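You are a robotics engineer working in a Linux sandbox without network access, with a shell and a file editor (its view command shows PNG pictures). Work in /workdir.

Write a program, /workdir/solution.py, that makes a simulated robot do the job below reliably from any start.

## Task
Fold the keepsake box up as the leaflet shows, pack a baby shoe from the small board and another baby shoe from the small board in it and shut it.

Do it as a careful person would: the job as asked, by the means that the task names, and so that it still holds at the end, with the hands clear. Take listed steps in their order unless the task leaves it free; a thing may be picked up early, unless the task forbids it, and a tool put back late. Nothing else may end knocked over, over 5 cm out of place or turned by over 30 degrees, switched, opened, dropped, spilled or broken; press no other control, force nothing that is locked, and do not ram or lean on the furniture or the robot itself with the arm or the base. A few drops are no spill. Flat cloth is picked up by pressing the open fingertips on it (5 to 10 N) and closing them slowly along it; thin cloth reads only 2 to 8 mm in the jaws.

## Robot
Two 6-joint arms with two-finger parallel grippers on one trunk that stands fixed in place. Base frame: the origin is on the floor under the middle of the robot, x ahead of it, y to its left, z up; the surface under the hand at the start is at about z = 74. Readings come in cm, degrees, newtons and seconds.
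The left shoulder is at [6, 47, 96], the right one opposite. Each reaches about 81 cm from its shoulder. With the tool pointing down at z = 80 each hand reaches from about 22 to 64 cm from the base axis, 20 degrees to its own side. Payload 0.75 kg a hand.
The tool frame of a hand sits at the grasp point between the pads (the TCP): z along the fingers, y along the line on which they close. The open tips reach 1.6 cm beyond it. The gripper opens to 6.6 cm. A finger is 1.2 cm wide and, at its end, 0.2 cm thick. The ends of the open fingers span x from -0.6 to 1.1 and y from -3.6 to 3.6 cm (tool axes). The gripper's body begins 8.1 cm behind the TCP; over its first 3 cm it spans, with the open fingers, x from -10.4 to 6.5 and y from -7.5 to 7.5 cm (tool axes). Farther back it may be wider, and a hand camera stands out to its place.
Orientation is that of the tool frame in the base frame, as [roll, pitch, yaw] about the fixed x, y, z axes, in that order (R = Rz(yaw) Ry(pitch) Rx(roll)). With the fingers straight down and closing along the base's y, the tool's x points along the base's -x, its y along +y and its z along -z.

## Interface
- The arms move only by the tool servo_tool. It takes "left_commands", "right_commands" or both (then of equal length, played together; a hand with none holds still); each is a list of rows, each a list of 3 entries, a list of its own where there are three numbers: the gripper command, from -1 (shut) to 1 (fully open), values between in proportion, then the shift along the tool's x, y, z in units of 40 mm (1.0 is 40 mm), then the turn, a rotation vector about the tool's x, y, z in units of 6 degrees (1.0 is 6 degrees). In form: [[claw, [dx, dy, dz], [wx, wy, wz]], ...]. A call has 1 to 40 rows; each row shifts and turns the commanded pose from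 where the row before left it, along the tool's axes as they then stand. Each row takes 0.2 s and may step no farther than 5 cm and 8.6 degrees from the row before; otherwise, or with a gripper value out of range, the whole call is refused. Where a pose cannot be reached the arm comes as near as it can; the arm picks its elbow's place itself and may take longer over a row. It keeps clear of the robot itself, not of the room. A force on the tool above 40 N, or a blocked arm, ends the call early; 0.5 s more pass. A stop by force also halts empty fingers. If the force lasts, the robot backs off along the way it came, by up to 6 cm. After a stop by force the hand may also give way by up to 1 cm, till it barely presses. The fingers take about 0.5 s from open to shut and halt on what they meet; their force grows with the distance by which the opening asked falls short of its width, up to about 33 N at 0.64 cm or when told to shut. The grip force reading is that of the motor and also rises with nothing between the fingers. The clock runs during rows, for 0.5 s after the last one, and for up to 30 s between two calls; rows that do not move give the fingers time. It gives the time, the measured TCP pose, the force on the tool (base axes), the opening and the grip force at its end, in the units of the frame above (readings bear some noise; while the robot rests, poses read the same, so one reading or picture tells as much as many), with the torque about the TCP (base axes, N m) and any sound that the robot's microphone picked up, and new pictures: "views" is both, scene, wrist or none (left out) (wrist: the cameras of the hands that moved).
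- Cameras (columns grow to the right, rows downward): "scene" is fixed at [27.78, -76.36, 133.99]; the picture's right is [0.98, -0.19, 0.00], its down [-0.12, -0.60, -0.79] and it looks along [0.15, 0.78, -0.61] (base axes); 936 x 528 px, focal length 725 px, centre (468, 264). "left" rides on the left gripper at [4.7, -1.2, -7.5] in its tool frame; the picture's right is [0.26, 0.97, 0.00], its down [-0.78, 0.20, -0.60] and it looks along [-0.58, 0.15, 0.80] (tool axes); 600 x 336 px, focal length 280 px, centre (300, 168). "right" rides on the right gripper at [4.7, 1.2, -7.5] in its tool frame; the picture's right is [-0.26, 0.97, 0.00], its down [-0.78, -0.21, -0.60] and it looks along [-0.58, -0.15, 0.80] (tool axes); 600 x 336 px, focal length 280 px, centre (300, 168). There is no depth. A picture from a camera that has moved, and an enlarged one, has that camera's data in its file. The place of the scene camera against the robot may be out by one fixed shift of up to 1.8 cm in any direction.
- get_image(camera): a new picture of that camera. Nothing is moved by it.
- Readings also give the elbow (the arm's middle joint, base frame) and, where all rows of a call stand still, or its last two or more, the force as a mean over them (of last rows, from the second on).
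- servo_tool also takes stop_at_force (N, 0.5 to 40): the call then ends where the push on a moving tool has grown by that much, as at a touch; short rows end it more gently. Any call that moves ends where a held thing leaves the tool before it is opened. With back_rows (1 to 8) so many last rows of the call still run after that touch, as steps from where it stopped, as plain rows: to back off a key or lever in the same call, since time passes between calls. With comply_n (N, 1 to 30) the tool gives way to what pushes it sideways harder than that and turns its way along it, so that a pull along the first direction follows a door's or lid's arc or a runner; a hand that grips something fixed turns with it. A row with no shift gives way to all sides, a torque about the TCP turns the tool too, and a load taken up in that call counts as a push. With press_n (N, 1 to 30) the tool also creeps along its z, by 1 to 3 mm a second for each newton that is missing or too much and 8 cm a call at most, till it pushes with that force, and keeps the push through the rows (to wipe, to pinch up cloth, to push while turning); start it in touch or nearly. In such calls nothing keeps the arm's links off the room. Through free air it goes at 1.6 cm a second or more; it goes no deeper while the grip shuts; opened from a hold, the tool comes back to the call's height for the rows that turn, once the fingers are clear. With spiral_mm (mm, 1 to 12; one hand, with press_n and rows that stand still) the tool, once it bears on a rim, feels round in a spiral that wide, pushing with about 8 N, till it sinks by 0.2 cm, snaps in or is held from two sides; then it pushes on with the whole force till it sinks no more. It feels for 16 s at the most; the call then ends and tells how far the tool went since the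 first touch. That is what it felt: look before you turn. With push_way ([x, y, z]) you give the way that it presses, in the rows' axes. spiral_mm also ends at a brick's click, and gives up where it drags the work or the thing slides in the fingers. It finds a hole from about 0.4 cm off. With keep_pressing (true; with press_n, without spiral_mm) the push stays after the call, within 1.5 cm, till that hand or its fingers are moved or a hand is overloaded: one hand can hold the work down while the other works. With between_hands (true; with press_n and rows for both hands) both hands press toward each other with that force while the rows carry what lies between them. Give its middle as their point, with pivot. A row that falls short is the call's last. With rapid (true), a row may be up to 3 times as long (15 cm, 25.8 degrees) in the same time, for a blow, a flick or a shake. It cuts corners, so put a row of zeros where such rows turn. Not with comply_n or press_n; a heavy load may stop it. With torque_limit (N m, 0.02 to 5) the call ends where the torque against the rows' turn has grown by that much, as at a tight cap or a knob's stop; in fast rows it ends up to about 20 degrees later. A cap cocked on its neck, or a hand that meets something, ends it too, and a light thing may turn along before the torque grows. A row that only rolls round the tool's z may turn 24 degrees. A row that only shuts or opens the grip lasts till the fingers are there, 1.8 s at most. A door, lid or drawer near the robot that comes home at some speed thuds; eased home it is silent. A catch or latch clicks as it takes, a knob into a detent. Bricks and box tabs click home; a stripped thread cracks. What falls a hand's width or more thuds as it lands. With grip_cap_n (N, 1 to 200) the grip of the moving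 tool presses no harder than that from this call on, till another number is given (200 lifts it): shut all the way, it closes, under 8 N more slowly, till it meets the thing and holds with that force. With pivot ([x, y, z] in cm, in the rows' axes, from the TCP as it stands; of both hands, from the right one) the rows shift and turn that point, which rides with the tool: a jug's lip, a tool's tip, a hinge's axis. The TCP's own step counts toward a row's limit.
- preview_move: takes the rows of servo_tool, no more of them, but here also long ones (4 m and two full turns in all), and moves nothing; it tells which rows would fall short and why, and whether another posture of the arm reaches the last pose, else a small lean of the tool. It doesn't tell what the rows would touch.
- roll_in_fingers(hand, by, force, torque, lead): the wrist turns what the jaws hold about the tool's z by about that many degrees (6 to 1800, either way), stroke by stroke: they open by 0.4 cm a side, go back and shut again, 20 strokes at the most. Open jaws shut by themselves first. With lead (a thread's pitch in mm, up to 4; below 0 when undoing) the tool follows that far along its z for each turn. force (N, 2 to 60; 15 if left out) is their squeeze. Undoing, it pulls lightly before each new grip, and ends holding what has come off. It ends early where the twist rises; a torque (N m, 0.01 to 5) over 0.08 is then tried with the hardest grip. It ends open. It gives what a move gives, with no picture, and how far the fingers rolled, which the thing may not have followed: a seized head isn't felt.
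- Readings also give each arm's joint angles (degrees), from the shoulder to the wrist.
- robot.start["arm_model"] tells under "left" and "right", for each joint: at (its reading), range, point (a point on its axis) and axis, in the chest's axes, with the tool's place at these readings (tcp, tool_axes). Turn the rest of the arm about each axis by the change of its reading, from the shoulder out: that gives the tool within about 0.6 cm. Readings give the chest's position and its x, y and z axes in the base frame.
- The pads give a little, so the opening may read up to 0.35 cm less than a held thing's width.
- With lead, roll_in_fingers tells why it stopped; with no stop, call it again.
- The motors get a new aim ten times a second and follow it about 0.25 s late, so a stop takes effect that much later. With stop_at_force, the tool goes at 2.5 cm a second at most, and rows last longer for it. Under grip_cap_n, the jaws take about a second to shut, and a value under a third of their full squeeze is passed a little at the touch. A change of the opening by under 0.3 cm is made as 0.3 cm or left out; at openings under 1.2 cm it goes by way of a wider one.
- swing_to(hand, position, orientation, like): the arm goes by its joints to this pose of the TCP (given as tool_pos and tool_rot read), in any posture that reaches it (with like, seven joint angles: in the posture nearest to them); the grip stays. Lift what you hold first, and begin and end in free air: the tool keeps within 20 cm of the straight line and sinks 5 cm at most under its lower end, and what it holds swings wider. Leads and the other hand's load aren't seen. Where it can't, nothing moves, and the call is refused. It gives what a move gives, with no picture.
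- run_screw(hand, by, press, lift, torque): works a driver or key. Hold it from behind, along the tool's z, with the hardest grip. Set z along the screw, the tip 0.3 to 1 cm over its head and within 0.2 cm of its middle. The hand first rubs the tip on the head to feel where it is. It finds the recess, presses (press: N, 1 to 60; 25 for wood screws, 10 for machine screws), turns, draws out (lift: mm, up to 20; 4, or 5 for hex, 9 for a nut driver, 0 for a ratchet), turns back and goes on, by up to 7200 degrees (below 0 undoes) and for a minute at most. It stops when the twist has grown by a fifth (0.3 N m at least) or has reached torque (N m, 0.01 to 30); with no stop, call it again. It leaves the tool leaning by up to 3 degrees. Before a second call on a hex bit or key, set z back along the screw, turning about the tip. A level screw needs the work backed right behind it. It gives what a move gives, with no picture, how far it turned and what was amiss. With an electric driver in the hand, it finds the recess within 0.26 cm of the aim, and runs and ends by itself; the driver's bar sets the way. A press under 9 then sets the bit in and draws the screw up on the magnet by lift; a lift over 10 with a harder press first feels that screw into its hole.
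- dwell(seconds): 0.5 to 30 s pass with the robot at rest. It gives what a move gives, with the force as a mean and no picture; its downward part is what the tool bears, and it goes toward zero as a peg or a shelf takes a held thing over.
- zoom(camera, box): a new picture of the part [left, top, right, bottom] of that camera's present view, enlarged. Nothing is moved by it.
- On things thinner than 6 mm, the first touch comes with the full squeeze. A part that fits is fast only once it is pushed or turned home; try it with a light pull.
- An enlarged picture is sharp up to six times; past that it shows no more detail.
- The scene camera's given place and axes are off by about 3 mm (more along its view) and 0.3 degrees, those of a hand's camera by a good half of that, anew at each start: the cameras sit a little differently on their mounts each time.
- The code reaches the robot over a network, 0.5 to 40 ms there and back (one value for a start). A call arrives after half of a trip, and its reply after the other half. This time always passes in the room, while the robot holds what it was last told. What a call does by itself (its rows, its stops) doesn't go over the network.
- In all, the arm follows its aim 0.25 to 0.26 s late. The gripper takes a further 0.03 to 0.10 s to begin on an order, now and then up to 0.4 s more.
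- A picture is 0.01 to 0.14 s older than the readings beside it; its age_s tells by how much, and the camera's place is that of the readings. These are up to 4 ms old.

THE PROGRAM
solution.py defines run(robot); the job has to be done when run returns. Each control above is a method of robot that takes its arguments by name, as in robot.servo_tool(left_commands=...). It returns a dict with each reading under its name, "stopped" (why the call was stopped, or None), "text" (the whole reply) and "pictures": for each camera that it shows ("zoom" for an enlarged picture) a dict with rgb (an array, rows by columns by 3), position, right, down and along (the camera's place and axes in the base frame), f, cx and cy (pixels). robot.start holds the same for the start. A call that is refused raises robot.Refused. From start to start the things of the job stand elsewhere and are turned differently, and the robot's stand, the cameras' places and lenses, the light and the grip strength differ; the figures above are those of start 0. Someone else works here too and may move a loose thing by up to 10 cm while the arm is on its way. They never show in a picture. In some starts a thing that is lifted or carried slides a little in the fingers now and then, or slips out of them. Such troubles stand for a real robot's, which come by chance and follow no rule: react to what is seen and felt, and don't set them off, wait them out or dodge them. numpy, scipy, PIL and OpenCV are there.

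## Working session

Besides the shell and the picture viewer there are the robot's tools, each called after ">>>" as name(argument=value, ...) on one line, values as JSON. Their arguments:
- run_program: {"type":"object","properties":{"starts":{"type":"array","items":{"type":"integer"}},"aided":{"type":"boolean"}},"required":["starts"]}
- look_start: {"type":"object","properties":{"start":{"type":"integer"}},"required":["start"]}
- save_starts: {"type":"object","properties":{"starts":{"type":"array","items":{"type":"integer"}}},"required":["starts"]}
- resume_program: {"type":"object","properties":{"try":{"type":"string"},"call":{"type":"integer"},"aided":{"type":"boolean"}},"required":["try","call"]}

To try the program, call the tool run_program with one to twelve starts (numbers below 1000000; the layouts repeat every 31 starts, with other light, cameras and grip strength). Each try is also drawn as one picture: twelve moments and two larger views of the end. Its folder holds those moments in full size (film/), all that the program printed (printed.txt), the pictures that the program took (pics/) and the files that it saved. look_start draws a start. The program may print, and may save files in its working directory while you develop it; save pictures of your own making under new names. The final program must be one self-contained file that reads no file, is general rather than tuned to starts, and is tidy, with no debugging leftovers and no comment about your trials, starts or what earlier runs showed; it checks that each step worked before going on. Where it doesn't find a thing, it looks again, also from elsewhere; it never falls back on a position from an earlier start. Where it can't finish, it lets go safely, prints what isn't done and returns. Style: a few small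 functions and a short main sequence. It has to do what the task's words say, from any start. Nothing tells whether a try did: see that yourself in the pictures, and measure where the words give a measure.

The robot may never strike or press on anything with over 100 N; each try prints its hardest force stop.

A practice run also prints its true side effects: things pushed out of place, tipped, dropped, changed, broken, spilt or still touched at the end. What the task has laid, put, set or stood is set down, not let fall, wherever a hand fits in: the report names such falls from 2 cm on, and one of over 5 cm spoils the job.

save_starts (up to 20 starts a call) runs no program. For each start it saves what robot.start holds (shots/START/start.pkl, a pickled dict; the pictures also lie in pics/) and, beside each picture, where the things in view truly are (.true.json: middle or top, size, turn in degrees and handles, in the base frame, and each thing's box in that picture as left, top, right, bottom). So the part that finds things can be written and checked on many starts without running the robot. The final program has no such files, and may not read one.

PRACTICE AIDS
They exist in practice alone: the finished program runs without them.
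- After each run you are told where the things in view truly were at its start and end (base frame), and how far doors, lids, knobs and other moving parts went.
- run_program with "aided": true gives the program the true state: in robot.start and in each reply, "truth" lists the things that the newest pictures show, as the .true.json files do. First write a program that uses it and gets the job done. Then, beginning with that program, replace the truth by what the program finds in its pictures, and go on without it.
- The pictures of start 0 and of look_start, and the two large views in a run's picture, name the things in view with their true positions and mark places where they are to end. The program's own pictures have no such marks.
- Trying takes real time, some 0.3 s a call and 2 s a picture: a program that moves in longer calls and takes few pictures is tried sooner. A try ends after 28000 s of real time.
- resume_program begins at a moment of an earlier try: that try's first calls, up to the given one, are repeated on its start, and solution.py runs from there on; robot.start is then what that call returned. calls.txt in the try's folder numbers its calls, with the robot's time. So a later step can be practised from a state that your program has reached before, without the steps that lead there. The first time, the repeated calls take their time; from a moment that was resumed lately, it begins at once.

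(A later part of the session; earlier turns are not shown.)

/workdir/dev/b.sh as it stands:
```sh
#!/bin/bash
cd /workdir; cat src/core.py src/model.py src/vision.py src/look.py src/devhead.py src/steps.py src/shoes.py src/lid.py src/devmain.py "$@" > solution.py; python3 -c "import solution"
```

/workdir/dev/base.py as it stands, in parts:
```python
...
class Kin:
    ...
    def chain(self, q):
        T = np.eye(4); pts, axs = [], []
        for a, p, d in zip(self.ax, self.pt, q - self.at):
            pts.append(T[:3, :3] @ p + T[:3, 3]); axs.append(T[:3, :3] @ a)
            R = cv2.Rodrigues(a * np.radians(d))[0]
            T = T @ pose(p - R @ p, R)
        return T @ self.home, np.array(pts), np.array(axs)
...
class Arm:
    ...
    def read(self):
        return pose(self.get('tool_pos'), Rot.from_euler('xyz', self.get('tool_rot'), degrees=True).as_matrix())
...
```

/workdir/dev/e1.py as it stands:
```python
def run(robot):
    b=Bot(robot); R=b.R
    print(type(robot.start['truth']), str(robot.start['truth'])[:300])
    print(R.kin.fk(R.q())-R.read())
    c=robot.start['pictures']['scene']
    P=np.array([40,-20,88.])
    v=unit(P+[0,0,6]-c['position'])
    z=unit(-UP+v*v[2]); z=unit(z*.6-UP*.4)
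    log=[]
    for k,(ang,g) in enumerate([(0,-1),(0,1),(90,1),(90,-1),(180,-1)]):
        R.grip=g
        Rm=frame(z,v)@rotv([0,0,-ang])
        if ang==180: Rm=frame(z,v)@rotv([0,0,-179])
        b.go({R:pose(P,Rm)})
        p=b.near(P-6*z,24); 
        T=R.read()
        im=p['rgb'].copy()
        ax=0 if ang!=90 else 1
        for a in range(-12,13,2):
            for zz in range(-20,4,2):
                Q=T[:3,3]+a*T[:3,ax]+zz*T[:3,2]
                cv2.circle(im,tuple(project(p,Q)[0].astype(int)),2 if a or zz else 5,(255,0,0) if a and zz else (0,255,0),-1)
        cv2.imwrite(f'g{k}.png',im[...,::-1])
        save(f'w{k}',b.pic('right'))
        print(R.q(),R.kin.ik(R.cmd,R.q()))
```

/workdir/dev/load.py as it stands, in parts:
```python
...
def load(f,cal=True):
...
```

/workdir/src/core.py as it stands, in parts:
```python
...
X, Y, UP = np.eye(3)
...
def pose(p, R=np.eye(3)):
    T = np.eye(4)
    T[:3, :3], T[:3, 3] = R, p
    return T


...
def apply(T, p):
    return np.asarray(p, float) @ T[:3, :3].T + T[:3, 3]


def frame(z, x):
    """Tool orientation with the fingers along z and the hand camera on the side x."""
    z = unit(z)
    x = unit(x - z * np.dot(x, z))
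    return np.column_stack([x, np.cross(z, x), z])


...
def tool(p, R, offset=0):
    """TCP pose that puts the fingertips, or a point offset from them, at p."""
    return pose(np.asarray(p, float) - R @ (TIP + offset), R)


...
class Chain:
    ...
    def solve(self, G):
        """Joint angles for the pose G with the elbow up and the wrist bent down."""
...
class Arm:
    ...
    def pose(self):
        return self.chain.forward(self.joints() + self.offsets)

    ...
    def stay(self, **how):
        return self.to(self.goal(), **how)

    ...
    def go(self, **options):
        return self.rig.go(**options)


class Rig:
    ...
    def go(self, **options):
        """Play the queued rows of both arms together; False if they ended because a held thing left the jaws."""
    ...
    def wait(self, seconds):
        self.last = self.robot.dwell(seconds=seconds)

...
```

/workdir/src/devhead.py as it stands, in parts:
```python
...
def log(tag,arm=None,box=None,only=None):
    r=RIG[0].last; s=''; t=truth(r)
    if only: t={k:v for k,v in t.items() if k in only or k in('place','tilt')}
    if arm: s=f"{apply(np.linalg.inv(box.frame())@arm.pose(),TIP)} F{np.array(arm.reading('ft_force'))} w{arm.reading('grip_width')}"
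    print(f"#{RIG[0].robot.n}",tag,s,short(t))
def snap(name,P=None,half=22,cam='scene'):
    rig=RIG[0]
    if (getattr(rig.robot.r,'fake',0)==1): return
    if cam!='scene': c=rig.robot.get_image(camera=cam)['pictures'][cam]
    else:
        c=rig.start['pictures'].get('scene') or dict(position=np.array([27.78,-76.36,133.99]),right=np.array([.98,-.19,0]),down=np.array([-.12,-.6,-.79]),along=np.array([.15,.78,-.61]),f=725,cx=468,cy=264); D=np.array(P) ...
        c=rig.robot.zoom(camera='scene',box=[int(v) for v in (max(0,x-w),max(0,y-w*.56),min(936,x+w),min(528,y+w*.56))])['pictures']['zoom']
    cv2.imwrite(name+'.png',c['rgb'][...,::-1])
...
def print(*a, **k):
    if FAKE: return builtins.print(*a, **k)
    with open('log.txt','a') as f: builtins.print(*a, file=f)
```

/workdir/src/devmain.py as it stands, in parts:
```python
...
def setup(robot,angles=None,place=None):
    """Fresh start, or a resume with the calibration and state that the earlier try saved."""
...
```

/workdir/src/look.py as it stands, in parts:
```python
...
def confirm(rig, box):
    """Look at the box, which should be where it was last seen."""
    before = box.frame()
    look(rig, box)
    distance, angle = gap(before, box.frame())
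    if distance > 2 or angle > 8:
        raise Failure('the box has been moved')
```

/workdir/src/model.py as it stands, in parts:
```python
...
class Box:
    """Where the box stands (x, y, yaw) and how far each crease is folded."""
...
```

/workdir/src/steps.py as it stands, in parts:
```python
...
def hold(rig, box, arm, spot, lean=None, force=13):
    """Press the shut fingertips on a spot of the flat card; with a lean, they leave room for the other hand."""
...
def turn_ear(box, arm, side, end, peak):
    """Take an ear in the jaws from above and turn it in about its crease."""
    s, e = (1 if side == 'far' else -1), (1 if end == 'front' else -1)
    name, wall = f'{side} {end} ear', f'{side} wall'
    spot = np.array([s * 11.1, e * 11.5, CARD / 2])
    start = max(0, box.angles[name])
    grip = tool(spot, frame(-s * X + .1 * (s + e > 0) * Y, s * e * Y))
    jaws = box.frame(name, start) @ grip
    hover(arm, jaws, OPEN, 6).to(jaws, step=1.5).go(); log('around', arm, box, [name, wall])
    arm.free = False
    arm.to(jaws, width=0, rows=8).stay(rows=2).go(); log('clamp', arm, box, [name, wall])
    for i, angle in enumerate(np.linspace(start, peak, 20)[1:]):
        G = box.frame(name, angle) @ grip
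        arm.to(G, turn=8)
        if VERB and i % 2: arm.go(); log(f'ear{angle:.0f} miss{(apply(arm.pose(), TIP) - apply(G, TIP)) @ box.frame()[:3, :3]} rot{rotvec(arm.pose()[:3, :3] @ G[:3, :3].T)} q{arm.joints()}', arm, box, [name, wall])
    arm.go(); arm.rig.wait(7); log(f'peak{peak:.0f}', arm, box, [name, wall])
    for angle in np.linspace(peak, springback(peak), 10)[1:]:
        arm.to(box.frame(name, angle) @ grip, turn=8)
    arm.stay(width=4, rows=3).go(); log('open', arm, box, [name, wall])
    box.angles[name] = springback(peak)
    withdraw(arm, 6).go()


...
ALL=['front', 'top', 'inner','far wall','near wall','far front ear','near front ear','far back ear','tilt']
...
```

```bash
cd /workdir; cat src/shoes.py src/lid.py; cat dev/t.sh dev/res.sh dev/load.py dev/show.py
```

```text
# ---------------------------------------------------------------- the shoes

SLOTS = (-3.6, 2.)      # where the shoes lie across the box
SHOE_MIDDLE = TABLE + 2.3


def shoes_in(view, box, filled=()):
    """The shoes in a picture, apart from those in the filled slots: middle, long axis and length of each."""
    x, y = np.meshgrid(np.arange(15, 70, .2), np.arange(-20, 55, .2), indexing='ij')
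    points = np.stack([x, y, np.full(x.shape, SHOE_MIDDLE)], -1)
    u, v, _ = np.moveaxis(apply(np.linalg.inv(box.frame()), points), -1, 0)
    pink = (sample(view.pink, view.pixels(points)) > .5) & ((points - view.camera[:3, 3]) @ view.camera[:3, 2] > 2)
    for slot in filled:
        pink &= (np.abs(u) > 7.5) | (np.abs(v - slot) > 3.1)
    pink = cv2.morphologyEx(pink.astype(np.uint8), cv2.MORPH_CLOSE, np.ones((5, 5), np.uint8))
    shoes = []
    for outline in cv2.findContours(pink, cv2.RETR_EXTERNAL, cv2.CHAIN_APPROX_NONE)[0]:
        hull = cv2.moments(cv2.convexHull(outline))
        if hull['m00'] * .04 > 10:
            angle = np.arctan2(2 * hull['mu11'], hull['mu02'] - hull['mu20']) / 2
            R = rot(np.degrees(angle) * UP)
            spread = points[outline[:, 0, 1], outline[:, 0, 0]] @ R
            shoes.append((R @ (spread.min(0) + spread.max(0)) / 2, R[:, 0], np.ptp(spread, axis=0)[:2], hull['m00'] * .04))
    return shoes


def shoe_grip(arm, middle, axis):
    """The pose that grips a shoe across its middle, leaning along it as far as the reach demands."""
    home = (arm.chain.points[1] - middle) * [1, 1, 0]
    side = axis * np.sign(axis @ (unit(home) - X))
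    lean = np.interp(np.linalg.norm(home), [50, 62], [0, 25]) * (side @ unit(home))
    return tool(middle - .5 * UP, leaning(side, lean, side)), side


def overlook(rig, box, G, side, height, filled):
    """The shoes that the left hand sees from above and a little behind the pose G."""
    rig.left.swing(pose(height * UP + (1 + height / 2.5) * side) @ G, OPEN).go()
    rig.wait(.5)
    view = View(rig.picture('left'), rig.left)
    shoes = shoes_in(view, box, filled)
    keep(f'shoe{rig.robot.n:04d}', [view], got=(box.place, dict(box.angles)), truth=dict(rig.robot.known), shoes=rig.robot.shoes)
    note('shoes', *[f"{m[:2]} {np.degrees(np.arctan(a[1] / a[0])):.0f} {size} {area:.0f} |" for m, a, size, area in shoes], 'true', rig.robot.shoes)
    return shoes


def find_shoe(rig, box, filled, shoes):
    """Look round for a shoe that is not packed yet, unless some are in sight, and follow it till the hand is over it."""
    arm = rig.left
    for x, y, side in ((36, 26, -X), (47, 30, -X), (38, 34, Y), (34, 14, -X), (30, 40, -X), (44, 14, Y), (36, 26, -X)):
        shoes = shoes or overlook(rig, box, tool([x, y, TABLE], frame(-UP, side)), side, 20, filled)
        for height in (14, 7, 7, 7, 7):
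            if not shoes:
                break
            middle, axis, *_ = min(shoes, key=lambda shoe: np.linalg.norm(shoe[0] - apply(arm.pose(), TIP)))
            shoes = overlook(rig, box, *shoe_grip(arm, middle, axis), height, filled)
            for shoe in shoes:
                if height < 10 and np.linalg.norm(shoe[0] - middle) < 1.5:
                    return shoe[:2]
    raise Failure('no shoe was found')


def put_shoe(rig, box, middle, axis, slot):
    """Take a shoe across its middle and set it down in a slot of the box."""
    arm = rig.left
    G, side = shoe_grip(arm, middle, axis)
    in_hand = np.linalg.inv(pose(middle, np.column_stack([-side, np.cross(side, UP), UP]))) @ G

    def held():
        return 2.5 < arm.reading('grip_width') < 5.8

    def carried(G, **how):
        if not arm.to(G, **how).go() or not held():
            raise Failure('the shoe is not in the jaws')
        log('carried', arm, box, ['x']); note(apply(arm.pose(), TIP) - apply(G, TIP), rig.robot.shoes)

    def target(height):
        return box.frame() @ pose([0, slot, SHOE_MIDDLE - TABLE + height]) @ in_hand

    arm.to(pose(3.5 * UP) @ G).go()
    arm.to(G, step=1).go(); log('around', arm, box, ['x']); note(apply(arm.pose(), TIP) - apply(G, TIP))
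    arm.to(G, width=0, rows=8).go(grip_cap_n=14); log('grip', arm, box, ['x']); note(apply(arm.pose(), TIP) - apply(G, TIP), arm.reading('grasp_force'))
    try:
        carried(pose(7.5 * UP) @ G, step=1.5)
        carried(target(7.4))
        look(rig, box)
        carried(target(7.1))
        carried(target(1.1), step=1.2)
        carried(target(-.2), step=.4)
    except Failure:
        arm.reset()
        if held():
            arm.shift((G[2, 3] + 8 - arm.goal()[2, 3]) * UP).to(pose(8 * UP) @ G).to(G, step=1).go()
        raise
    finally:
        arm.stay(width=max(arm.reading('grip_width'), 3) + 1.3, rows=2).stay(rows=3).go(grip_cap_n=200); log('open', arm, box, ['x'])
        withdraw(arm, 7).go()


def pack_shoe(rig, box, slot, filled):
    stray = []

    def action(count):
        put_shoe(rig, box, *find_shoe(rig, box, filled, stray), slot)

    def done():
        stand_back(rig, box)
        B = box.frame()
        stray[:] = overlook(rig, box, tool(apply(B, [0, slot, 2]), frame(-UP, -B[:3, 0])), -B[:3, 0], 14, filled)
        return any(np.all(np.abs(apply(np.linalg.inv(B), shoe[0])[:2] - [0, slot]) < [2, 1.4])
                   and abs(shoe[1] @ B[:3, 0]) > .9 for shoe in stray)

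    insist(rig, box, action, done, 'a shoe is not packed')


# ---------------------------------------------------------------- the lid

LID = ['back', 'lid', 'flap', 'far wing', 'near wing', 'far wall', 'near wall', 'far back ear', 'near back ear', 'tilt']


def swung(box, angle):
    """Share a whole turn of the lid between its two creases."""
    back = min(max(.55 * angle, angle - 14), 90)
    box.angles.update(back=back, lid=angle - back)


def at_front(box, p, lean, offset=0):
    """Pose of the left hand that reaches the point p from the front of the box."""
    outward = box.frame()[:3, 1]
    return tool(p, leaning(outward, lean, -outward), offset)


def lift_lid(rig, box):
    """Lift the lid by its flap, so that it stays clear of the table."""
    arm, grip = rig.right, tool([0, -31, CARD / 2], frame(Y, -X)); ACT = ['flap', 'top', 'inner', 'front']
    G = box.frame('flap') @ grip
    arm.swing(G @ pose(-6 * UP), 4).to(G, step=1.5).go()
    arm.free = False
    arm.to(G, width=0, rows=6).go(); log('clamp', arm, box, LID)
    for angles in (np.linspace(0, 75, 14)[1:], np.linspace(70, 35, 6)):
        for angle in angles:
            swung(box, angle)
            arm.to(box.frame('flap') @ grip)
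        arm.stay(rows=5).go(); log('lift', arm, box, LID)
    arm.stay(width=5, rows=3).go()
    arm.free = True
    park(arm.shift(-6 * arm.goal()[:3, 2]), box).go()
    box.angles.update(back=22, lid=0)
    look(rig, box, 'back')
    if box.angles['back'] < 12:
        raise Failure('the lid was not lifted')


def push_lid_over(rig, box):
    """Push the lid up and over with the right hand, which ends with one finger on it and one against the back wall."""
    left, right = rig.arms
    B = box.frame(); ACT = ['lid', 'back', 'top', 'inner', 'front']

    def behind(p, lean, width):
        return dict(G=tool(p, B[:3, :3] @ leaning(-Y, lean, -X), width / 2 * Y), width=width)

    def on_lid(angle, clear=0):
        swung(box, angle)
        p = apply(box.frame('lid'), [0, np.interp(angle, [30, 65, 132], [-27.5, -27, -20.7]), -.1 - clear])
        return behind(p, np.interp(angle, [30, 80, 132], [40, 30, 34]), np.interp(angle, [70, 115], [0, OPEN]))

    start = box.angles['back'] + box.angles['lid']
    start = min(start, 12 + start / 2)
    G = on_lid(start, 1)['G']
    hover(right, pose(-4 * B[:3, 1]) @ G, 0, 9).shift(-9 * UP).to(G).go(); log('behind', right, box, LID)
    right.free = False
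    for angle in np.linspace(start, 132, 24)[1:]:
        right.to(**on_lid(angle), step=1.5)
    right.stay(load=-2 * UP, rows=2).go(); log('push', right, box, LID)
    park(withdraw(left, 1.5).shift(7 * B[:3, 1] + 3 * UP), box).go(); log('left off', right, box, LID)
    p = apply(B, [0, -3.3, 8.75])
    right.to(**behind(p, 34, OPEN), step=.5).to(**behind(p, 44, 6.25), rows=4).go(); log('lowered', right, box, LID)
    box.angles['lid'] = 60
    look(rig, box, 'lid')


def tuck_flap(box, left, right, extra):
    """Bend the flap in with the left hand while the right one lowers the lid."""
    start, G = box.angles['lid'], right.goal(); ACT = ['flap', 'lid', 'back', 'top', 'inner', 'front']

    def on_flap(lid, flap, at, clear=0):
        box.angles.update(back=90, lid=max(lid, start), flap=flap + extra)
        return at_front(box, apply(box.frame('flap'), [0, -28.97 - at, -clear]), 35, X / 2)

    left.swing(on_flap(0, 45, 2.7, 5), 0).to(on_flap(0, 45, 2.7, 2), step=1.5).go(); log('front', left, box, LID)
    stages = [  # angles of the lid and the flap, distance of the finger from their crease, push, moves
        (59, 45, 2.7, 0, 0), (59, 85, 2.6, 2, 3), (62, 107, 2.7, 3, 3), (73, 107, 2.8, 3, 3), (79, 102, 1.8, 3, 2)]
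    for lid, flap, at, push in between(stages):
        left.follow(on_flap(lid, flap, at), load=push * box.frame('flap')[:3, 2], step=.7, rows=3)
        before, after = 4.4 / np.tan(np.radians([start, box.angles['lid']]))
        right.to(pose((after - before) * UP) @ G, rows=3).go()
        log(f'tuck{lid:.0f},{flap:.0f} lead{left.lead}', left, box, LID)
    left.shift(3 * box.frame()[:3, 1] + UP, load=0, step=1).go()
    withdraw(left, 3)


def flap_is_in(rig, box):
    """Look down on the front wall, over which a flap that has missed the box would jut out."""
    B = box.frame()
    rig.left.to(at_front(box, apply(B, [0, 10, 16]), 25), width=OPEN).go(); log('left off', rig.right, box, LID)
    rig.wait(.5)
    if FAKE==1: return True
    view = View(rig.picture('left'), rig.left)
    spots = view.pixels(apply(B, [[u, 9.3, 6] for u in np.linspace(-5, 5, 21)]))
    keep(f'flap{rig.robot.n:04d}', [view], got=(box.place, dict(box.angles)), truth=dict(rig.robot.known)); note('flap out', sample(view.card, spots).mean(), sample(view.wood, spots).mean())
    return sample(view.card, spots).sum() <= sample(view.wood, spots).sum()


def press_lid(rig, box):
    left, right = rig.arms; ACT = ['flap', 'lid', 'back', 'top', 'inner', 'front']
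    G = at_front(box, apply(box.frame(), [0, 5.5, 5.95]), 35)
    left.to(pose(4 * UP) @ G, width=0)
    for _ in range(3):
        left.follow(G, [UP], load=-2 * UP, step=.5, rows=4).go(); log('press', left, box, LID)
    park(withdraw(right), box).go(); log('press', left, box, LID)
    box.angles.update(back=88, lid=92, flap=88)
    stand_back(rig, box)
    rig.wait(5)
    look(rig, box, 'back', 'lid'); log('shut', None, box, LID)


def shut_lid(rig, box):
    left, right = rig.arms

    def bring_over(count):
        if count:
            stand_back(rig, box, 'back', 'lid')
        if box.angles['back'] < 12:
            move_box(rig, box, [35, -5, 0])
        press(left, approach(rig, box, left, lambda: at_front(box, apply(box.frame(), [0, 7.4, 6]), 45), 0), 8).go()
        confirm(rig, box); log('hold', left, box, LID)
        if box.angles['back'] < 12:
            lift_lid(rig, box)
        push_lid_over(rig, box)

    def tuck(count):
        if count:
            park(left, box)
            right.to(astride, step=.5).go(); log('raised', right, box, LID)
            box.angles['flap'] = 58
            look(rig, box, 'lid')
        if box.angles['lid'] < 72:
            tuck_flap(box, left, right, 3 * count)

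    insist(rig, box, bring_over, lambda: 45 < box.angles['lid'] < 72, 'the lid is not over the box')
    astride = right.goal()
    insist(rig, box, tuck, lambda: flap_is_in(rig, box), 'the flap is not tucked in')
    press_lid(rig, box)
    if box.angles['back'] + box.angles['lid'] < 172:
        raise Failure('the lid does not stay shut')
#!/bin/bash
# t.sh run-prefix regex width
cd /workdir; for d in runs/$1*; do echo "== $d"; grep -E "${2:-TROUBLE|LOST|STOP|SOUND|STAGE|SHORT|Not done|>|peak}" $d/log.txt | sed -E 's/ moved \[[^]]*\]//; s/look (stand_back|approach|action|steady|latch)/L/; s/stopped in row//' | cut -c1-${3:-170}; tail -3 $d/printed.txt | cut -c1-200; done
#!/bin/bash
# res.sh rundir looknumber
echo /workdir/runs/$1/look$(printf %04d $2).pkl > /workdir/tmp/resume.txt; ls $(cat /workdir/tmp/resume.txt); sed -n "$2p" /workdir/runs/$1/calls.txt | cut -c1-100; wc -l /workdir/runs/$1/calls.txt
import sys,pickle,time,json,glob; sys.path.insert(0,'/workdir')
import solution as S
from solution import *
S.FAKE=1
print=builtins.print
def load(f,cal=True):
    D=pickle.load(open(f,'rb'))
    class R: start=D['start']
    rig=Rig(R); views=[]
    if cal:
        for a in rig.arms: a.offsets,a.mount=D['cal'][a.side]
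    for raw,side,q in D['views']:
        p=dict(raw,rgb=cv2.imdecode(raw['rgb'],1)); arm=side and getattr(rig,side)
        if arm: arm.joints=lambda q=q: q
        v=S._View(p,arm); v.rgb=p['rgb']; views.append(v)
    return D,rig,views
def draw(v,box,edges=None,s=2):
    im=cv2.resize(v.rgb[...,::-1],None,fx=s,fy=s,interpolation=cv2.INTER_CUBIC)
    for n,F in (box.frames() if box else {}).items():
        cv2.polylines(im,[np.round(((v.pixels(apply(F,OUTLINES[n]+v.facing(F)))+.5)*s-.5)*8).astype(np.int32)],True,(0,0,255),1,16,3)
    for e in edges or []:
        for p in e[2]: cv2.circle(im,tuple(np.round((p+.5)*s-.5).astype(int)),2,(0,255,255),-1)
    return im
sys_path=__import__('sys').path.insert(0,'/workdir/dev')
from load import *
# show.py mode look files...   mode: raw|got|true
ims=[]
for f in sys.argv[2:]:
    D,rig,views=load(f); box=Box(D['got'][0]); box.angles.update(D['got'][1])
    if sys.argv[1]=='true': box.angles.update({k:v for k,v in D['truth'].items() if k in box.angles})
    for v in views:
        im=draw(v,None if sys.argv[1]=='raw' else box,None if sys.argv[1]=='raw' else list(v.edges(box.frames(),3)),s=4/3); ims.append(im)
if len(ims)%2: ims.append(ims[0]*0)
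cv2.imwrite('/workdir/tmp/a.png',np.vstack([np.hstack(ims[i:i+2]) for i in range(0,len(ims),2)]))
```

```bash
cd /workdir; cat src/e1.py; for s in 9 1 22; do echo == $s; grep -nE "around|clamp|peak155|open|ear:" runs/068_start$s/log.txt | head -24 | sed -E 's/ moved \[[^]]*\]//' | cut -c1-190; done
```

```text
def run(robot):
    global PUSH, VERB
    rig, box = setup(robot)
    left, right = rig.arms
    VERB = 1
    for PUSH in (1, 1.3, 1, 1.3, 1.6, 1, 1.3, 1.6):
        note('PUSH', PUSH)
        try:
            move_box(rig, box, [32.5, 5.4, 21])
            hold(rig, box, left, (0, -18), 33, force=16)
            confirm(rig, box)
            raise_panel(box, right, 'near wing', -Y, -.5, [])
        except Failure as e:
            note('TROUBLE', e)
        stand_back(rig, box)
== 9
32:#181 look stand_back [182, 173] [ 41.   -8.7 -15. ] err [-0.2 -0.6 -1. ] near wall:91>92(91) !near back ear:-18(-34)
34:#185 look approach [160, 13] [ 40.9  -8.7 -15.1] err [-0.3 -0.6 -1.1] !near back ear:-18(-34)
35:#192 look stand_back [137, 150] [38.  -4.8 -0.3] err [-0.1 -0.6 -0.3] !near back ear:-18(-34)
36:#196 look approach [38, 153] [38.  -4.7 -0.2] err [-0.1 -0.5 -0.2] !near back ear:-18(-34)
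37:#199 look action [149] [38.  -4.7 -0.1] err [-0.2 -0.4 -0.1] !near back ear:-18(-34)
38:#200 around [ -8.2 -11.7   3.2] F[0.  0.2 0.3] w6.56 nbe=-29 nw=83 [38.2, -4.3, 0.0]
39:#201 clamp [ -8.1 -11.5   3. ] F[-1.  -1.8  0.7] w0.18 nw=89 [38.1, -4.3, 0.0]
40:#203 peak155 [-6.7 -4.   3.1] F[ 3.4  6.2 -2. ] w0.22 nbe=154 nw=85 [38.1, -4.4, 0.0]
41:#204 open [-4.7 -7.9  3. ] F[ 0.5  0.9 -1.5] w4.0 nbe=91 nw=88 [38.1, -4.5, 0.0]
42:#210 look stand_back [134, 150] [38.  -5.  -0.6] err [-0.1 -0.5 -0.6] near back ear:92>92(91)
45:#218 around [-8.1 11.8  2.8] F[ 1.3 -0.3  1.2] w6.58 nfe=-28 nw=82 [38.1, -4.4, 0.0]
46:#219 clamp [-8.2 11.6  3.1] F[ 2.6 -2.7 -0.5] w0.18 nw=88 [38.1, -4.4, 0.0]
47:#221 peak155 [-6.3  4.6  3.2] F[-0.5  2.4  5.9] w0.22 nfe=150 nw=87 [38.1, -4.4, 0.0]
48:#222 open [-4.7  7.8  3.2] F[ 1.4 -1.6 -1.1] w3.98 nfe=89 nw=88 [38.1, -4.4, 0.0]
49:#228 look stand_back [125, 149] [38.  -5.  -0.6] err [-0.  -0.6 -0.6] near front ear:92>90(89)
53:#246 look action [113] [ 33.4 -15.5   0.4] err [-0.4 -0.5 -0.6] !far back ear:-37(-31)
54:#247 around [ 8.2 11.4  2.4] F[ 0.4 -0.1  1.6] w6.56 ffe=-31 fw=89 [33.8, -15.0, 1.0]
55:#248 clamp [ 8.4 11.3  3.2] F[ 4.2  4.5 -0.4] w0.18 fw=87 [33.8, -15.0, 1.0]
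56:#250 peak155 [6.6 5.6 3.7] F[0.7 7.1 0.7] w0.52 tilt=3 ffe=141 fw=82 [33.5, -15.2, 0.0]
57:#251 open [4.8 7.6 3.5] F[-2.8 -3.5  1.4] w3.98 ffe=83 fw=82 [32.7, -15.4, -2.0]
58:#257 look stand_back [104, 97] [ 32.4 -15.8  -2.8] err [-0.3 -0.4 -0.8] far front ear:92>82(83)
61:#272 look approach [15, 104] [ 33.6 -15.6  -0.1] err [-0.2 -0.5 -0.1] !far back ear:-38(-31)
62:#275 look action [97] [ 33.5 -15.7   0. ] err [-0.3 -0.5  0. ] !far back ear:-38(-31)
63:#276 around [  8.6 -11.6   3. ] F[0.1 0.3 2.3] w6.56 fbe=-31 fw=82 [33.8, -15.2, 0.0]
== 1
37:#199 around [ -8.  -11.7   3. ] F[0.  0.1 0.5] w6.6 nbe=-23 nw=89 [37.7, -4.5, 0.0]
38:#200 clamp [ -8.2 -11.6   3. ] F[3.1 2.8 0.3] w0.2 nw=90 [37.7, -4.5, 0.0]
39:#202 peak155 [-6.7 -3.9  3.1] F[4.2 8.3 0.3] w0.22 nbe=154 nw=87 [37.7, -4.7, 0.0]
40:#203 open [-4.5 -7.6  3. ] F[ 2.1  2.2 -1.8] w4.06 nbe=91 nw=89 [37.7, -4.7, 0.0]
41:#209 look stand_back [187, 225] [38.2 -5.   0.4] err [ 0.6 -0.3  0.4] near back ear:92>88(91)
44:#217 around [-8.1 11.5  3.2] F[0.4 0.2 0.7] w6.58 nfe=-23 nw=89 [37.6, -4.7, 0.0]
45:#218 clamp [-8.3 11.5  2.9] F[ 0.5 -0.7  6.5] w0.2 nw=89 [37.6, -4.7, 0.0]
46:#220 peak155 [-6.3  5.1  2.9] F[-3.   8.5  8.1] w0.26 nfe=148 nw=89 [37.8, -4.8, -1.0]
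47:#221 open [-4.6  7.6  2.9] F[ 2.6 -3.3 -1.5] w4.0 nfe=87 nw=89 [37.8, -4.8, -1.0]
48:#227 look stand_back [159, 231] [38.4 -5.  -0.3] err [ 0.5 -0.2  0.7] near front ear:92>90(87)
53:#246 around [ 8.1 11.1  2.1] F[-0.2  1.   0.6] w6.6 ffe=-31 fw=90 [33.0, -15.0, 0.0]
54:#247 clamp [ 8.2 11.4  3.1] F[ 3.3  4.1 -0.6] w0.2 fw=88 [33.1, -15.0, 0.0]
55:#249 peak155 [6.3 5.7 3.6] F[-2.9  5.1  0.9] w0.53 tilt=3 ffe=142 fw=82 [32.7, -15.3, 0.0]
56:#250 open [4.8 7.4 3.3] F[-1.6 -1.6  0.3] w4.04 ffe=84 fw=84 [32.1, -15.4, -2.0]
57:#256 look stand_back [162, 154] [ 32.6 -15.6  -2. ] err [ 0.5 -0.3  0. ] far front ear:92>84(84)
61:#274 look action [175] [ 33.4 -15.7   0.3] err [ 0.5 -0.4  0.3] !far back ear:-37(-31)
62:#275 around [  8.6 -11.6   2.7] F[0.  0.1 1.3] w6.6 fbe=-30 fw=83 [32.9, -15.3, 0.0]
63:#276 clamp [  8.7 -11.5   3.1] F[4.4 1.4 0.1] w0.2 fw=83 [32.9, -15.3, 0.0]
64:#278 peak155 [ 6.5 -3.7  3.3] F[-2.3  1.5 -0.8] w0.2 fbe=153 fw=82 [32.7, -15.4, -1.0]
65:#279 open [ 4.9 -7.7  3.8] F[ 1.2  0.9 -1.1] w3.98 fbe=90 fw=81 [32.8, -15.3, 0.0]
66:#285 look stand_back [178, 176] [ 33.3 -15.6  -0.5] err [ 0.5 -0.3 -0.5] far back ear:92>92(90)
77:#360 look latch [106] [35.4 -9.5  0. ] err [ 0.7 -0.7  0. ] !far back ear:92(79)
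102:#382 open [-4.   7.9  1. ] F[ 0.6  0.1 -2.1] w3.96 nfe=90 inner=100 front=90 top=80 fw=90 nw=90 ffe=90 [35.0, -9.3, 0.0]
103:#388 look stand_back [157, 202] [35.6 -9.5  0.6] err [ 0.6 -0.2  0.6] front:60>89(90) top:70>49(80) inner:30>61(100) !far back ear:92(78)
== 22
51:#235 around [ -8.1 -11.8   2.9] F[-0.5  0.8  0.1] w6.58 nbe=-22 nw=89 [38.5, -4.8, -1.0]
52:#236 clamp [ -8.2 -11.6   3. ] F[ 2.   2.4 -0.9] w0.18 nw=89 [38.5, -4.8, -1.0]
53:#238 peak155 [-6.7 -4.   3.1] F[3.8 7.6 0.5] w0.2 nbe=154 nw=87 [38.5, -4.9, -1.0]
54:#239 open [-4.6 -7.7  3.1] F[ 1.3  2.5 -0.9] w3.98 nbe=91 nw=88 [38.5, -4.9, -1.0]
55:#245 look stand_back [223, 238] [38.2 -4.7 -0.4] err [-0.2  0.2  0.6] near back ear:92>92(91)
58:#253 around [-7.8 11.5  3. ] F[0.3 0.6 2. ] w6.6 nfe=-22 nw=88 [38.4, -4.8, -1.0]
59:#254 clamp [-8.2 11.5  3.1] F[ 2.6 -3.5 -0.5] w0.18 nw=89 [38.4, -4.8, -1.0]
60:#256 peak155 [-6.4  4.6  3.2] F[-1.   4.9  4. ] w0.2 nfe=152 nw=88 [38.4, -4.8, -1.0]
61:#257 open [-4.6  7.7  3. ] F[ 2.6 -2.6 -0.8] w3.98 nfe=90 nw=89 [38.4, -4.8, -1.0]
62:#263 look stand_back [208, 228] [38.3 -4.6 -0.3] err [-0.1  0.2  0.7] near front ear:92>90(90)
66:#281 look action [154] [ 33.6 -15.2   0.3] err [-0.1  0.2  0.3] !far back ear:-39(-33)
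67:#282 around [ 8.2 11.2  2.7] F[0.  0.6 0.4] w6.56 ffe=-33 fw=90 [33.7, -15.4, 0.0]
68:#283 clamp [ 8.2 11.4  2.9] F[ 2.4  2.3 -0.1] w0.18 fw=89 [33.7, -15.4, 0.0]
69:#285 peak155 [6.3 5.6 3.3] F[-1.6  4.1  1.2] w0.5 tilt=4 ffe=141 fw=82 [33.5, -15.5, -1.0]
70:#286 open [4.6 7.6 3.1] F[-2.8 -2.9  0.8] w3.98 ffe=83 fw=83 [33.1, -15.6, -2.0]
71:#292 look stand_back [232, 119] [ 33.  -15.4  -1.4] err [-0.1  0.2  0.6] far front ear:92>82(83)
74:#300 around [  8.4 -11.7   3. ] F[0.8 0.8 0.9] w6.58 fbe=-29 fw=82 [33.1, -15.6, -2.0]
75:#301 clamp [  8.5 -11.5   3. ] F[ 3.9  1.5 -0.8] w0.18 fw=84 [33.1, -15.6, -2.0]
76:#303 peak155 [ 6.6 -4.1  3.3] F[-4.  -0.7  1.6] w0.22 fbe=150 fw=80 [33.0, -15.6, -2.0]
77:#304 open [ 4.8 -7.7  3.6] F[ 1.2  2.  -1.5] w3.98 fbe=89 fw=82 [33.0, -15.6, -2.0]
78:#309 look stand_back [183, 117] [ 32.9 -15.5  -1.8] err [-0.1  0.2  0.2] far back ear:92>92(89)
89:#384 look latch [189] [35.3 -9.1  0. ] err [-0.1 -0.1  0. ] !far back ear:92(84)
112:#405 open [-3.9  7.8  1.1] F[ 1.  -1.4 -1.5] w4.02 nfe=90 front=90 inner=98 top=81 fw=90 nw=90 ffe=90 [35.8, -9.6, 1.0]
113:#411 look stand_back [198, 207] [35.7 -9.4  0.8] err [-0.1  0.2 -0.2] front:90>89(90) top:81>80(81) inner:99>98(98) !far back ear:92(82)
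```

```bash
cd /workdir; cat > src/e2.py <<'EOF'
def run(robot):
    global VERB
    rig, box = setup(robot)
    left, right = rig.arms
    VERB = 1
    hold(rig, box, left, (-3, 18), 14)
    confirm(rig, box)
    turn_ear(box, right, 'far', 'front', 155)
    log('end', None, box, ALL)
EOF
python3 - <<'EOF'
import re
s=open('/workdir/src/steps.py').read()
s=s.replace("""    arm.go(); arm.rig.wait(7); log(f'peak{peak:.0f}', arm, box, [name, wall])
""","""    arm.stay().go(); arm.rig.wait(7); log(f'peak{peak:.0f}', arm, box, [name, wall])
    if VERB: snap('peak', apply(box.frame(), [8, 6, 4]), 12); snap('peakl', cam='left'); snap('peakr', cam='right')
""")
open('/workdir/src/steps.py','w').write(s)
EOF
dev/b.sh src/e2.py; dev/res.sh 068_start9 239; sed -n 50,54p runs/068_start9/log.txt | cut -c1-200
```

```text
/workdir/runs/068_start9/look0239.pkl
239 418.4 s get_image
529 /workdir/runs/068_start9/calls.txt
#232 look approach [121, 22] [37.9 -4.9 -0.8] moved [-0.1  0.1 -0.2] err [-0.1 -0.5 -0.8]
#239 look stand_back [111, 119] [ 33.4 -15.4   0.1] moved [-0.1  0.1  0.1] err [-0.3 -0.5 -0.9]
#243 look approach [22, 121] [ 33.4 -15.4   0.3] moved [ 0.  -0.1  0.2] err [-0.3 -0.5 -0.7]
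#246 look action [113] [ 33.4 -15.5   0.4] moved [-0.  -0.1  0.1] err [-0.4 -0.5 -0.6] !far back ear:-37(-31)
#247 around [ 8.2 11.4  2.4] F[ 0.4 -0.1  1.6] w6.56 ffe=-31 fw=89 [33.8, -15.0, 1.0]
```

>>> resume_program(try="068_start9", call=239, aided=true)

```text
start 9: the program ran to its end; ended at 466 s after 25 calls; force stops 0; side effects: keepsake inner is still touched; picture: runs/072_start9/film.png
truly, at the start (base frame, cm): keepsake box middle [48.5, -1.2, 74.1], turned -177.0 degrees; baby shoe middle [60.1, 29.0, 76.2], turned -77.0 degrees; keepsake box inside top [48.5, -1.3, 74.3], turned -177.0 degrees; baby shoe middle [46.3, 26.6, 76.2], turned -82.0 degrees; keepsake box inner wall middle [47.5, 15.9, 74.1], turned to -0.0 degrees (shut 90.0, open 0.0); keepsake box right side middle [37.6, -1.8, 74.1], turned to -0.0 degrees (shut 90.0, open 0.0); keepsake box right front ear middle [37.0, 8.9, 74.1], turned to -0.0 degrees (shut 90.0, open 0.0); keepsake box wall top middle [47.7, 12.8, 74.1], turned to -0.0 degrees (shut 90.0, open 0.0); small board middle [53.2, 27.8, 74.2], turned -80.0 degrees; keepsake box front wall middle [47.8, 9.7, 74.1], turned to -0.0 degrees (shut 90.0, open 0.0); keepsake box right back ear middle [38.2, -12.5, 74.1], turned to 0.0 degrees (shut 90.0, open 0.0); keepsake box back wall middle [49.1, -12.1, 74.1], turned to -0.0 degrees (shut 90.0, open 0.0); keepsake box left front ear middle [58.7, 10.2, 74.1], turned to -0.0 degrees (shut 90.0, open 0.0); keepsake box right lid wing middle [39.9, -23.4, 74.1], turned to 0.0 degrees (shut 90.0, open 0.0); keepsake box lid middle [49.7, -22.5, 74.1], turned to 0.0 degrees (shut 90.0, open 0.0); keepsake box left side middle [59.4, -0.5, 74.1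], turned to -0.0 degrees (shut 90.0, open 0.0)
truly, at the end (base frame, cm): keepsake box middle [32.7, -15.2, 74.2], turned 178.0 degrees; baby shoe middle [60.1, 29.0, 76.2], turned -77.0 degrees; keepsake box inside top [32.7, -15.4, 74.3], turned 178.0 degrees; baby shoe middle [46.3, 26.6, 76.2], turned -82.0 degrees; keepsake box inner wall middle [33.4, 1.8, 74.1], turned to 0.3 degrees (shut 90.0, open 0.0); keepsake box wall top middle [33.2, -1.2, 74.1], turned to -0.3 degrees (shut 90.0, open 0.0); keepsake box left front ear middle [38.7, -7.3, 77.3], turned to 82.8 degrees (shut 90.0, open 0.0); keepsake box front wall middle [33.1, -4.3, 74.2], turned to 0.0 degrees (shut 90.0, open 0.0); keepsake box right front ear middle [27.8, -7.2, 76.9], turned to 88.9 degrees (shut 90.0, open 0.0); keepsake box left side middle [41.3, -15.6, 76.9], turned to 80.6 degrees (shut 90.0, open 0.0); keepsake box right side middle [24.5, -14.9, 76.9], turned to 89.6 degrees (shut 90.0, open 0.0); keepsake box left back ear middle [42.3, -26.0, 76.6], turned to -30.9 degrees (shut 90.0, open 0.0); keepsake box right back ear middle [27.1, -22.8, 76.9], turned to 91.1 degrees (shut 90.0, open 0.0); keepsake box back wall middle [32.2, -26.2, 74.2], turned to -0.1 degrees (shut 90.0, open 0.0); keepsake box lid middle [31.8, -36.6, 74.2], turned to 0.1 degrees (shut 90.0, open 0.0); keepsake box left lid wing middle [41.6, -37.3, 74.2], turned to 0.2 degrees (shut 90.0, open 0.0)
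truly, parts that move: keepsake box inner wall turns from 90 (shut) to 0 (open) degrees: -0 at the start, -0 to 1.7 on the way, 0.3 at the end; keepsake box right side turns from 90 (shut) to 0 (open) degrees: -0 at the start, -0 to 158.7 on the way, 89.6 at the end; keepsake box right front ear turns from 90 (shut) to 0 (open) degrees: -0 at the start, -70 to 150.5 on the way, 88.9 at the end; keepsake box wall top turns from 90 (shut) to 0 (open) degrees: -0 at the start, -0.3 to 1.6 on the way, -0.3 at the end; keepsake box front wall turns from 90 (shut) to 0 (open) degrees: -0 at the start, -2.3 to 1.7 on the way, 0 at the end; keepsake box right back ear turns from 90 (shut) to 0 (open) degrees: 0 at the start, -70 to 154.3 on the way, 91.1 at the end; keepsake box back wall turns from 90 (shut) to 0 (open) degrees: -0 at the start, -1.8 to 0.3 on the way, -0.1 at the end; keepsake box left front ear turns from 90 (shut) to 0 (open) degrees: -0 at the start, -63.8 to 139.7 on the way, 82.8 at the end
```

```bash
cd /workdir; cut -c1-220 runs/072_start9/log.txt; ls runs/072_start9; python3 - <<'EOF'
import cv2,numpy as np
d='/workdir/runs/072_start9/'
ims=[cv2.imread(d+n+'.png') for n in ('peak','peakl','peakr')]
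print([i.shape for i in ims])
a=cv2.resize(ims[0],(1200,672)); b=np.hstack(ims[1:])
cv2.imwrite('/workdir/tmp/a.png',np.vstack([a,b]))
EOF
```

```text
#243 look approach [23, 125] [ 33.4 -15.4   0.3] moved [-0.  -0.1  0.1] err [-0.3 -0.5 -0.7]
#246 look run [122] [ 33.4 -15.5   0.4] moved [-0.  -0.   0.1] err [-0.4 -0.5 -0.6] !far back ear:-37(-31)
#247 around [ 8.1 11.1  2.1] F[1.3 0.7 0.4] w6.56 ffe=-31 fw=89 [33.8, -15.0, 1.0]
#248 clamp [ 8.3 11.3  3. ] F[ 2.9  2.6 -0.2] w0.18 fw=88 [33.7, -15.0, 1.0]
#249 ear16 miss[ 0.1 -0.3  0.1] rot[-0.2 -0.1 -0. ] q[ 49.1  50.   64.6   5.6  62.5 116.8] [ 7.4 11.1  3.2] F[ 2.   3.1 -2.8] w0.18 tilt=1 ffe=18 fw=87 [33.5, -15.0, 0.0]
#250 ear33 miss[ 0.2 -0.3  0. ] rot[-0.2  0.2 -0.6] q[ 49.1  49.5  65.5   6.4  63.7 100.8] [ 6.5 10.6  3.2] F[ 3.8  2.8 -2.6] w0.18 tilt=1 ffe=34 fw=87 [33.3, -15.1, 0.0]
#251 ear49 miss[ 0.3 -0.2  0.2] rot[ 0.1  0.  -0.7] q[49.1 48.7 66.8  6.7 64.5 84.4] [ 5.8 10.   3.3] F[ 5.7  3.7 -3. ] w0.18 tilt=1 ffe=50 fw=86 [33.3, -15.1, 0.0]
#252 ear65 miss[ 0.3 -0.1  0.1] rot[ 0.1 -0.4 -0.2] q[49.2 47.9 68.4  6.1 65.1 67.9] [5.2 9.2 3.3] F[ 5.2  4.2 -2.5] w0.18 tilt=1 ffe=67 fw=87 [33.3, -15.1, -1.0]
#253 ear82 miss[ 0.3 -0.1  0.2] rot[-0.1 -0.2 -0.6] q[49.1 47.3 69.4  5.3 66.3 52.2] [4.8 8.2 3.4] F[ 4.3  4.3 -1.8] w0.18 tilt=1 ffe=83 fw=86 [33.0, -15.1, -1.0]
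#254 ear98 miss[ 0.1 -0.1  0.2] rot[ 0.1 -0.3 -0.3] q[48.9 46.6 71.   4.1 66.6 35.9] [4.7 7.2 3.4] F[ 4.4  5.1 -1. ] w0.18 tilt=1 ffe=100 fw=86 [32.8, -15.2, -2.0]
#255 ear114 miss[0.1 0.  0.1] rot[ 0.1 -0.2 -0.6] q[48.7 46.4 71.4  2.7 67.1 20.2] [5.  6.3 3.3] F[ 3.6  4.  -2.4] w0.18 tilt=1 ffe=116 fw=87 [32.8, -15.2, -2.0]
#256 ear131 miss[-0.   0.2  0.2] rot[ 0.5 -0.1 -1.4] q[48.3 46.2 71.7  1.4 67.2  4.8] [5.4 5.6 3.4] F[ 3.1  4.6 -2.6] w0.22 tilt=1 ffe=130 fw=84 [32.8, -15.2, -2.0]
#257 ear147 miss[-0.2  0.7  0.3] rot[ 1.3  0.1 -2.3] q[ 48.1  46.2  71.4   0.5  67.1 -10.5] [6.  5.4 3.5] F[-0.2  4.4  0. ] w0.4 tilt=2 ffe=138 fw=80 [32.8, -15.2, -2.0]
#259 peak155 [6.5 5.7 3.6] F[-2.   3.3 -1.1] w0.56 tilt=5 ffe=140 fw=81 [33.5, -15.1, 0.0]
#263 open [4.6 7.8 3.3] F[-2.7 -1.8  1.1] w4.04 ffe=83 fw=81 [32.7, -15.2, -2.0]
#264 end  ffe=83 nfe=89 fw=81 nw=90 fbe=-31 [32.7, -15.2, -2.0]
calls.txt
film
film.png
log.txt
look0243.pkl
look0246.pkl
peak.png
peakl.png
peakr.png
pics
printed.txt
solution.py
[(528, 936, 3), (336, 600, 3), (336, 600, 3)]
```

View /workdir/tmp/a.png

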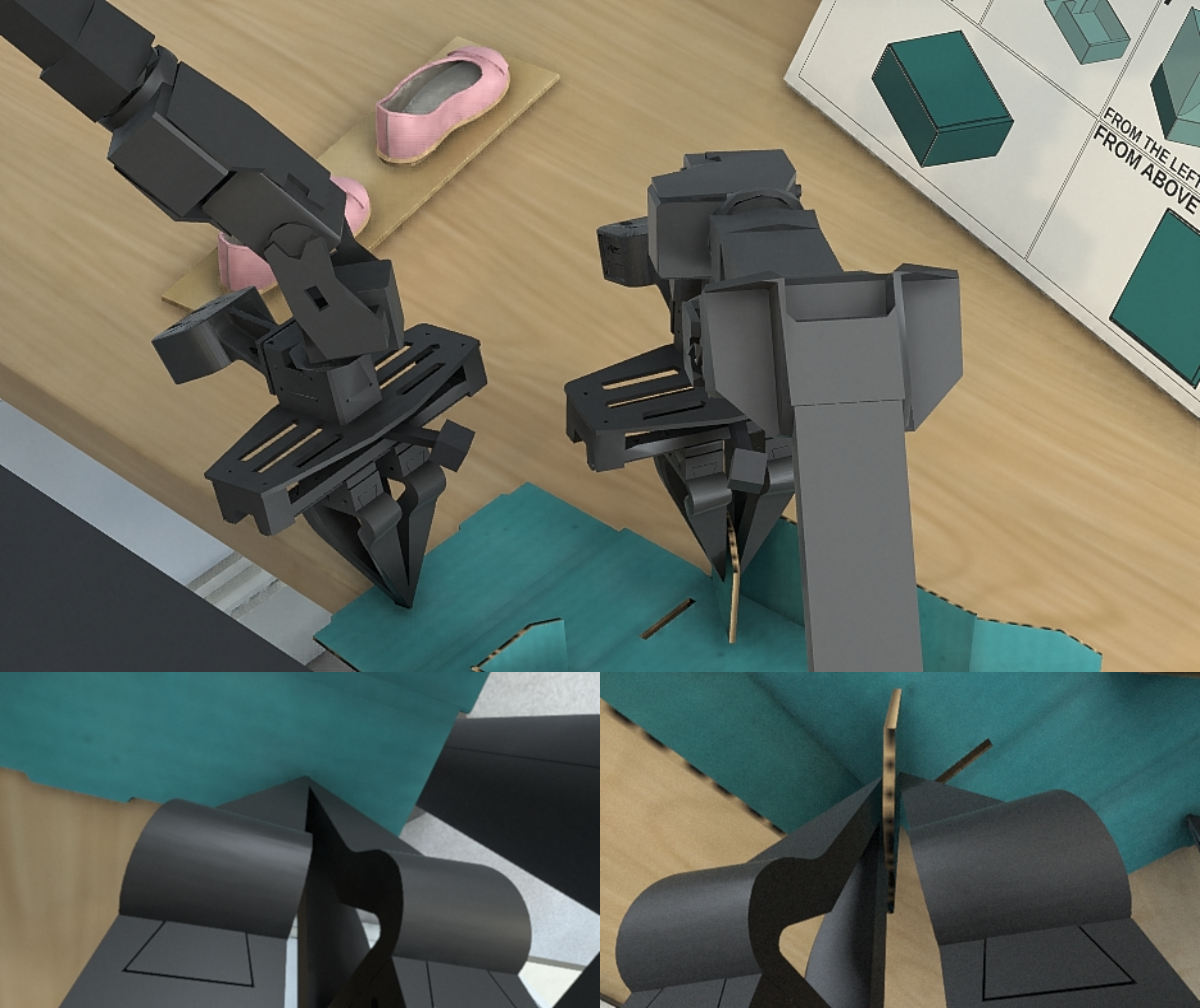

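```bash
cd /workdir; cat > tmp/r.py <<'EOF'
import sys; sys.path.insert(0,'/workdir/dev')
from load import *
D,rig,views=load('/workdir/runs/068_start9/look0239.pkl')
arm=rig.right
for place in ([33.5,-15.5,0],[34.3,-14.3,-3.5],[34.3,-14.3,3.5],[33,-17,0],[33.8,-15.8,-3.5],[32,-17,0]):
  for lean in (0,.05,.1):
    box=Box(place); box.angles['far wall']=90
    grip=tool([11.4,12.2,.15],frame(-X+lean*Y,Y))
    o=[]
    for a,h in ((0,6),(0,0),(90,6),(90,0),(155,0)):
        q,m=arm.chain.solve(pose(h*UP)@box.frame('far front ear',a)@grip); o.append(f'{m:.2f} {q[1]:.0f} {q[2]:.0f}')
    print(place,lean,o)
print(arm.chain.limits)
EOF
python3 tmp/r.py; for s in shots/*/start.pkl; do :; done; ls shots | wc -l
```

```text
[33.5, -15.5, 0] 0 ['0.00 50 52', '0.00 54 55', '0.00 37 76', '0.00 42 78', '0.00 40 82']
[33.5, -15.5, 0] 0.05 ['0.00 48 56', '0.00 52 59', '0.00 38 74', '0.00 43 76', '0.00 42 79']
[33.5, -15.5, 0] 0.1 ['0.00 46 60', '0.00 50 63', '0.00 39 71', '0.00 45 74', '0.00 44 76']
[34.3, -14.3, -3.5] 0 ['0.00 54 43', '0.00 58 47', '0.00 40 70', '0.00 45 73', '0.00 42 78']
[34.3, -14.3, -3.5] 0.05 ['0.00 52 48', '0.00 56 52', '0.00 41 68', '0.00 46 71', '0.00 44 75']
[34.3, -14.3, -3.5] 0.1 ['0.00 49 53', '0.00 54 56', '0.00 43 65', '0.00 48 68', '0.00 46 71']
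[34.3, -14.3, 3.5] 0 ['0.00 54 44', '0.00 58 48', '0.00 39 71', '0.00 45 74', '0.00 43 77']
[34.3, -14.3, 3.5] 0.05 ['0.00 51 49', '0.00 56 52', '0.00 41 68', '0.00 46 71', '0.00 45 74']
[34.3, -14.3, 3.5] 0.1 ['0.00 49 53', '0.00 54 56', '0.00 42 66', '0.00 48 68', '0.00 47 70']
[33, -17, 0] 0 ['0.00 46 59', '0.00 51 62', '0.00 34 81', '0.00 40 83', '0.00 38 87']
[33, -17, 0] 0.05 ['0.00 44 63', '0.00 49 65', '0.00 35 79', '0.00 41 81', '0.00 39 84']
[33, -17, 0] 0.1 ['0.00 42 66', '0.00 47 69', '0.00 37 76', '0.00 42 79', '0.00 41 81']
[33.8, -15.8, -3.5] 0 ['0.00 50 51', '0.00 54 55', '0.00 37 76', '0.00 42 78', '0.00 40 83']
[33.8, -15.8, -3.5] 0.05 ['0.00 47 56', '0.00 52 59', '0.00 38 73', '0.00 43 76', '0.00 42 79']
[33.8, -15.8, -3.5] 0.1 ['0.00 45 60', '0.00 50 63', '0.00 39 71', '0.00 45 74', '0.00 44 76']
[32, -17, 0] 0 ['0.00 44 62', '0.00 49 65', '0.00 33 83', '0.00 39 85', '0.00 37 89']
[32, -17, 0] 0.05 ['0.00 42 65', '0.00 48 68', '0.00 34 81', '0.00 40 83', '0.00 38 86']
[32, -17, 0] 0.1 ['0.00 41 69', '0.00 46 71', '0.00 35 79', '0.00 41 81', '0.00 40 83']
[[-175. -104.    2. -175. -105. -175.]
 [ 175.   70.  178.  175.  126.  175.]]
31
```

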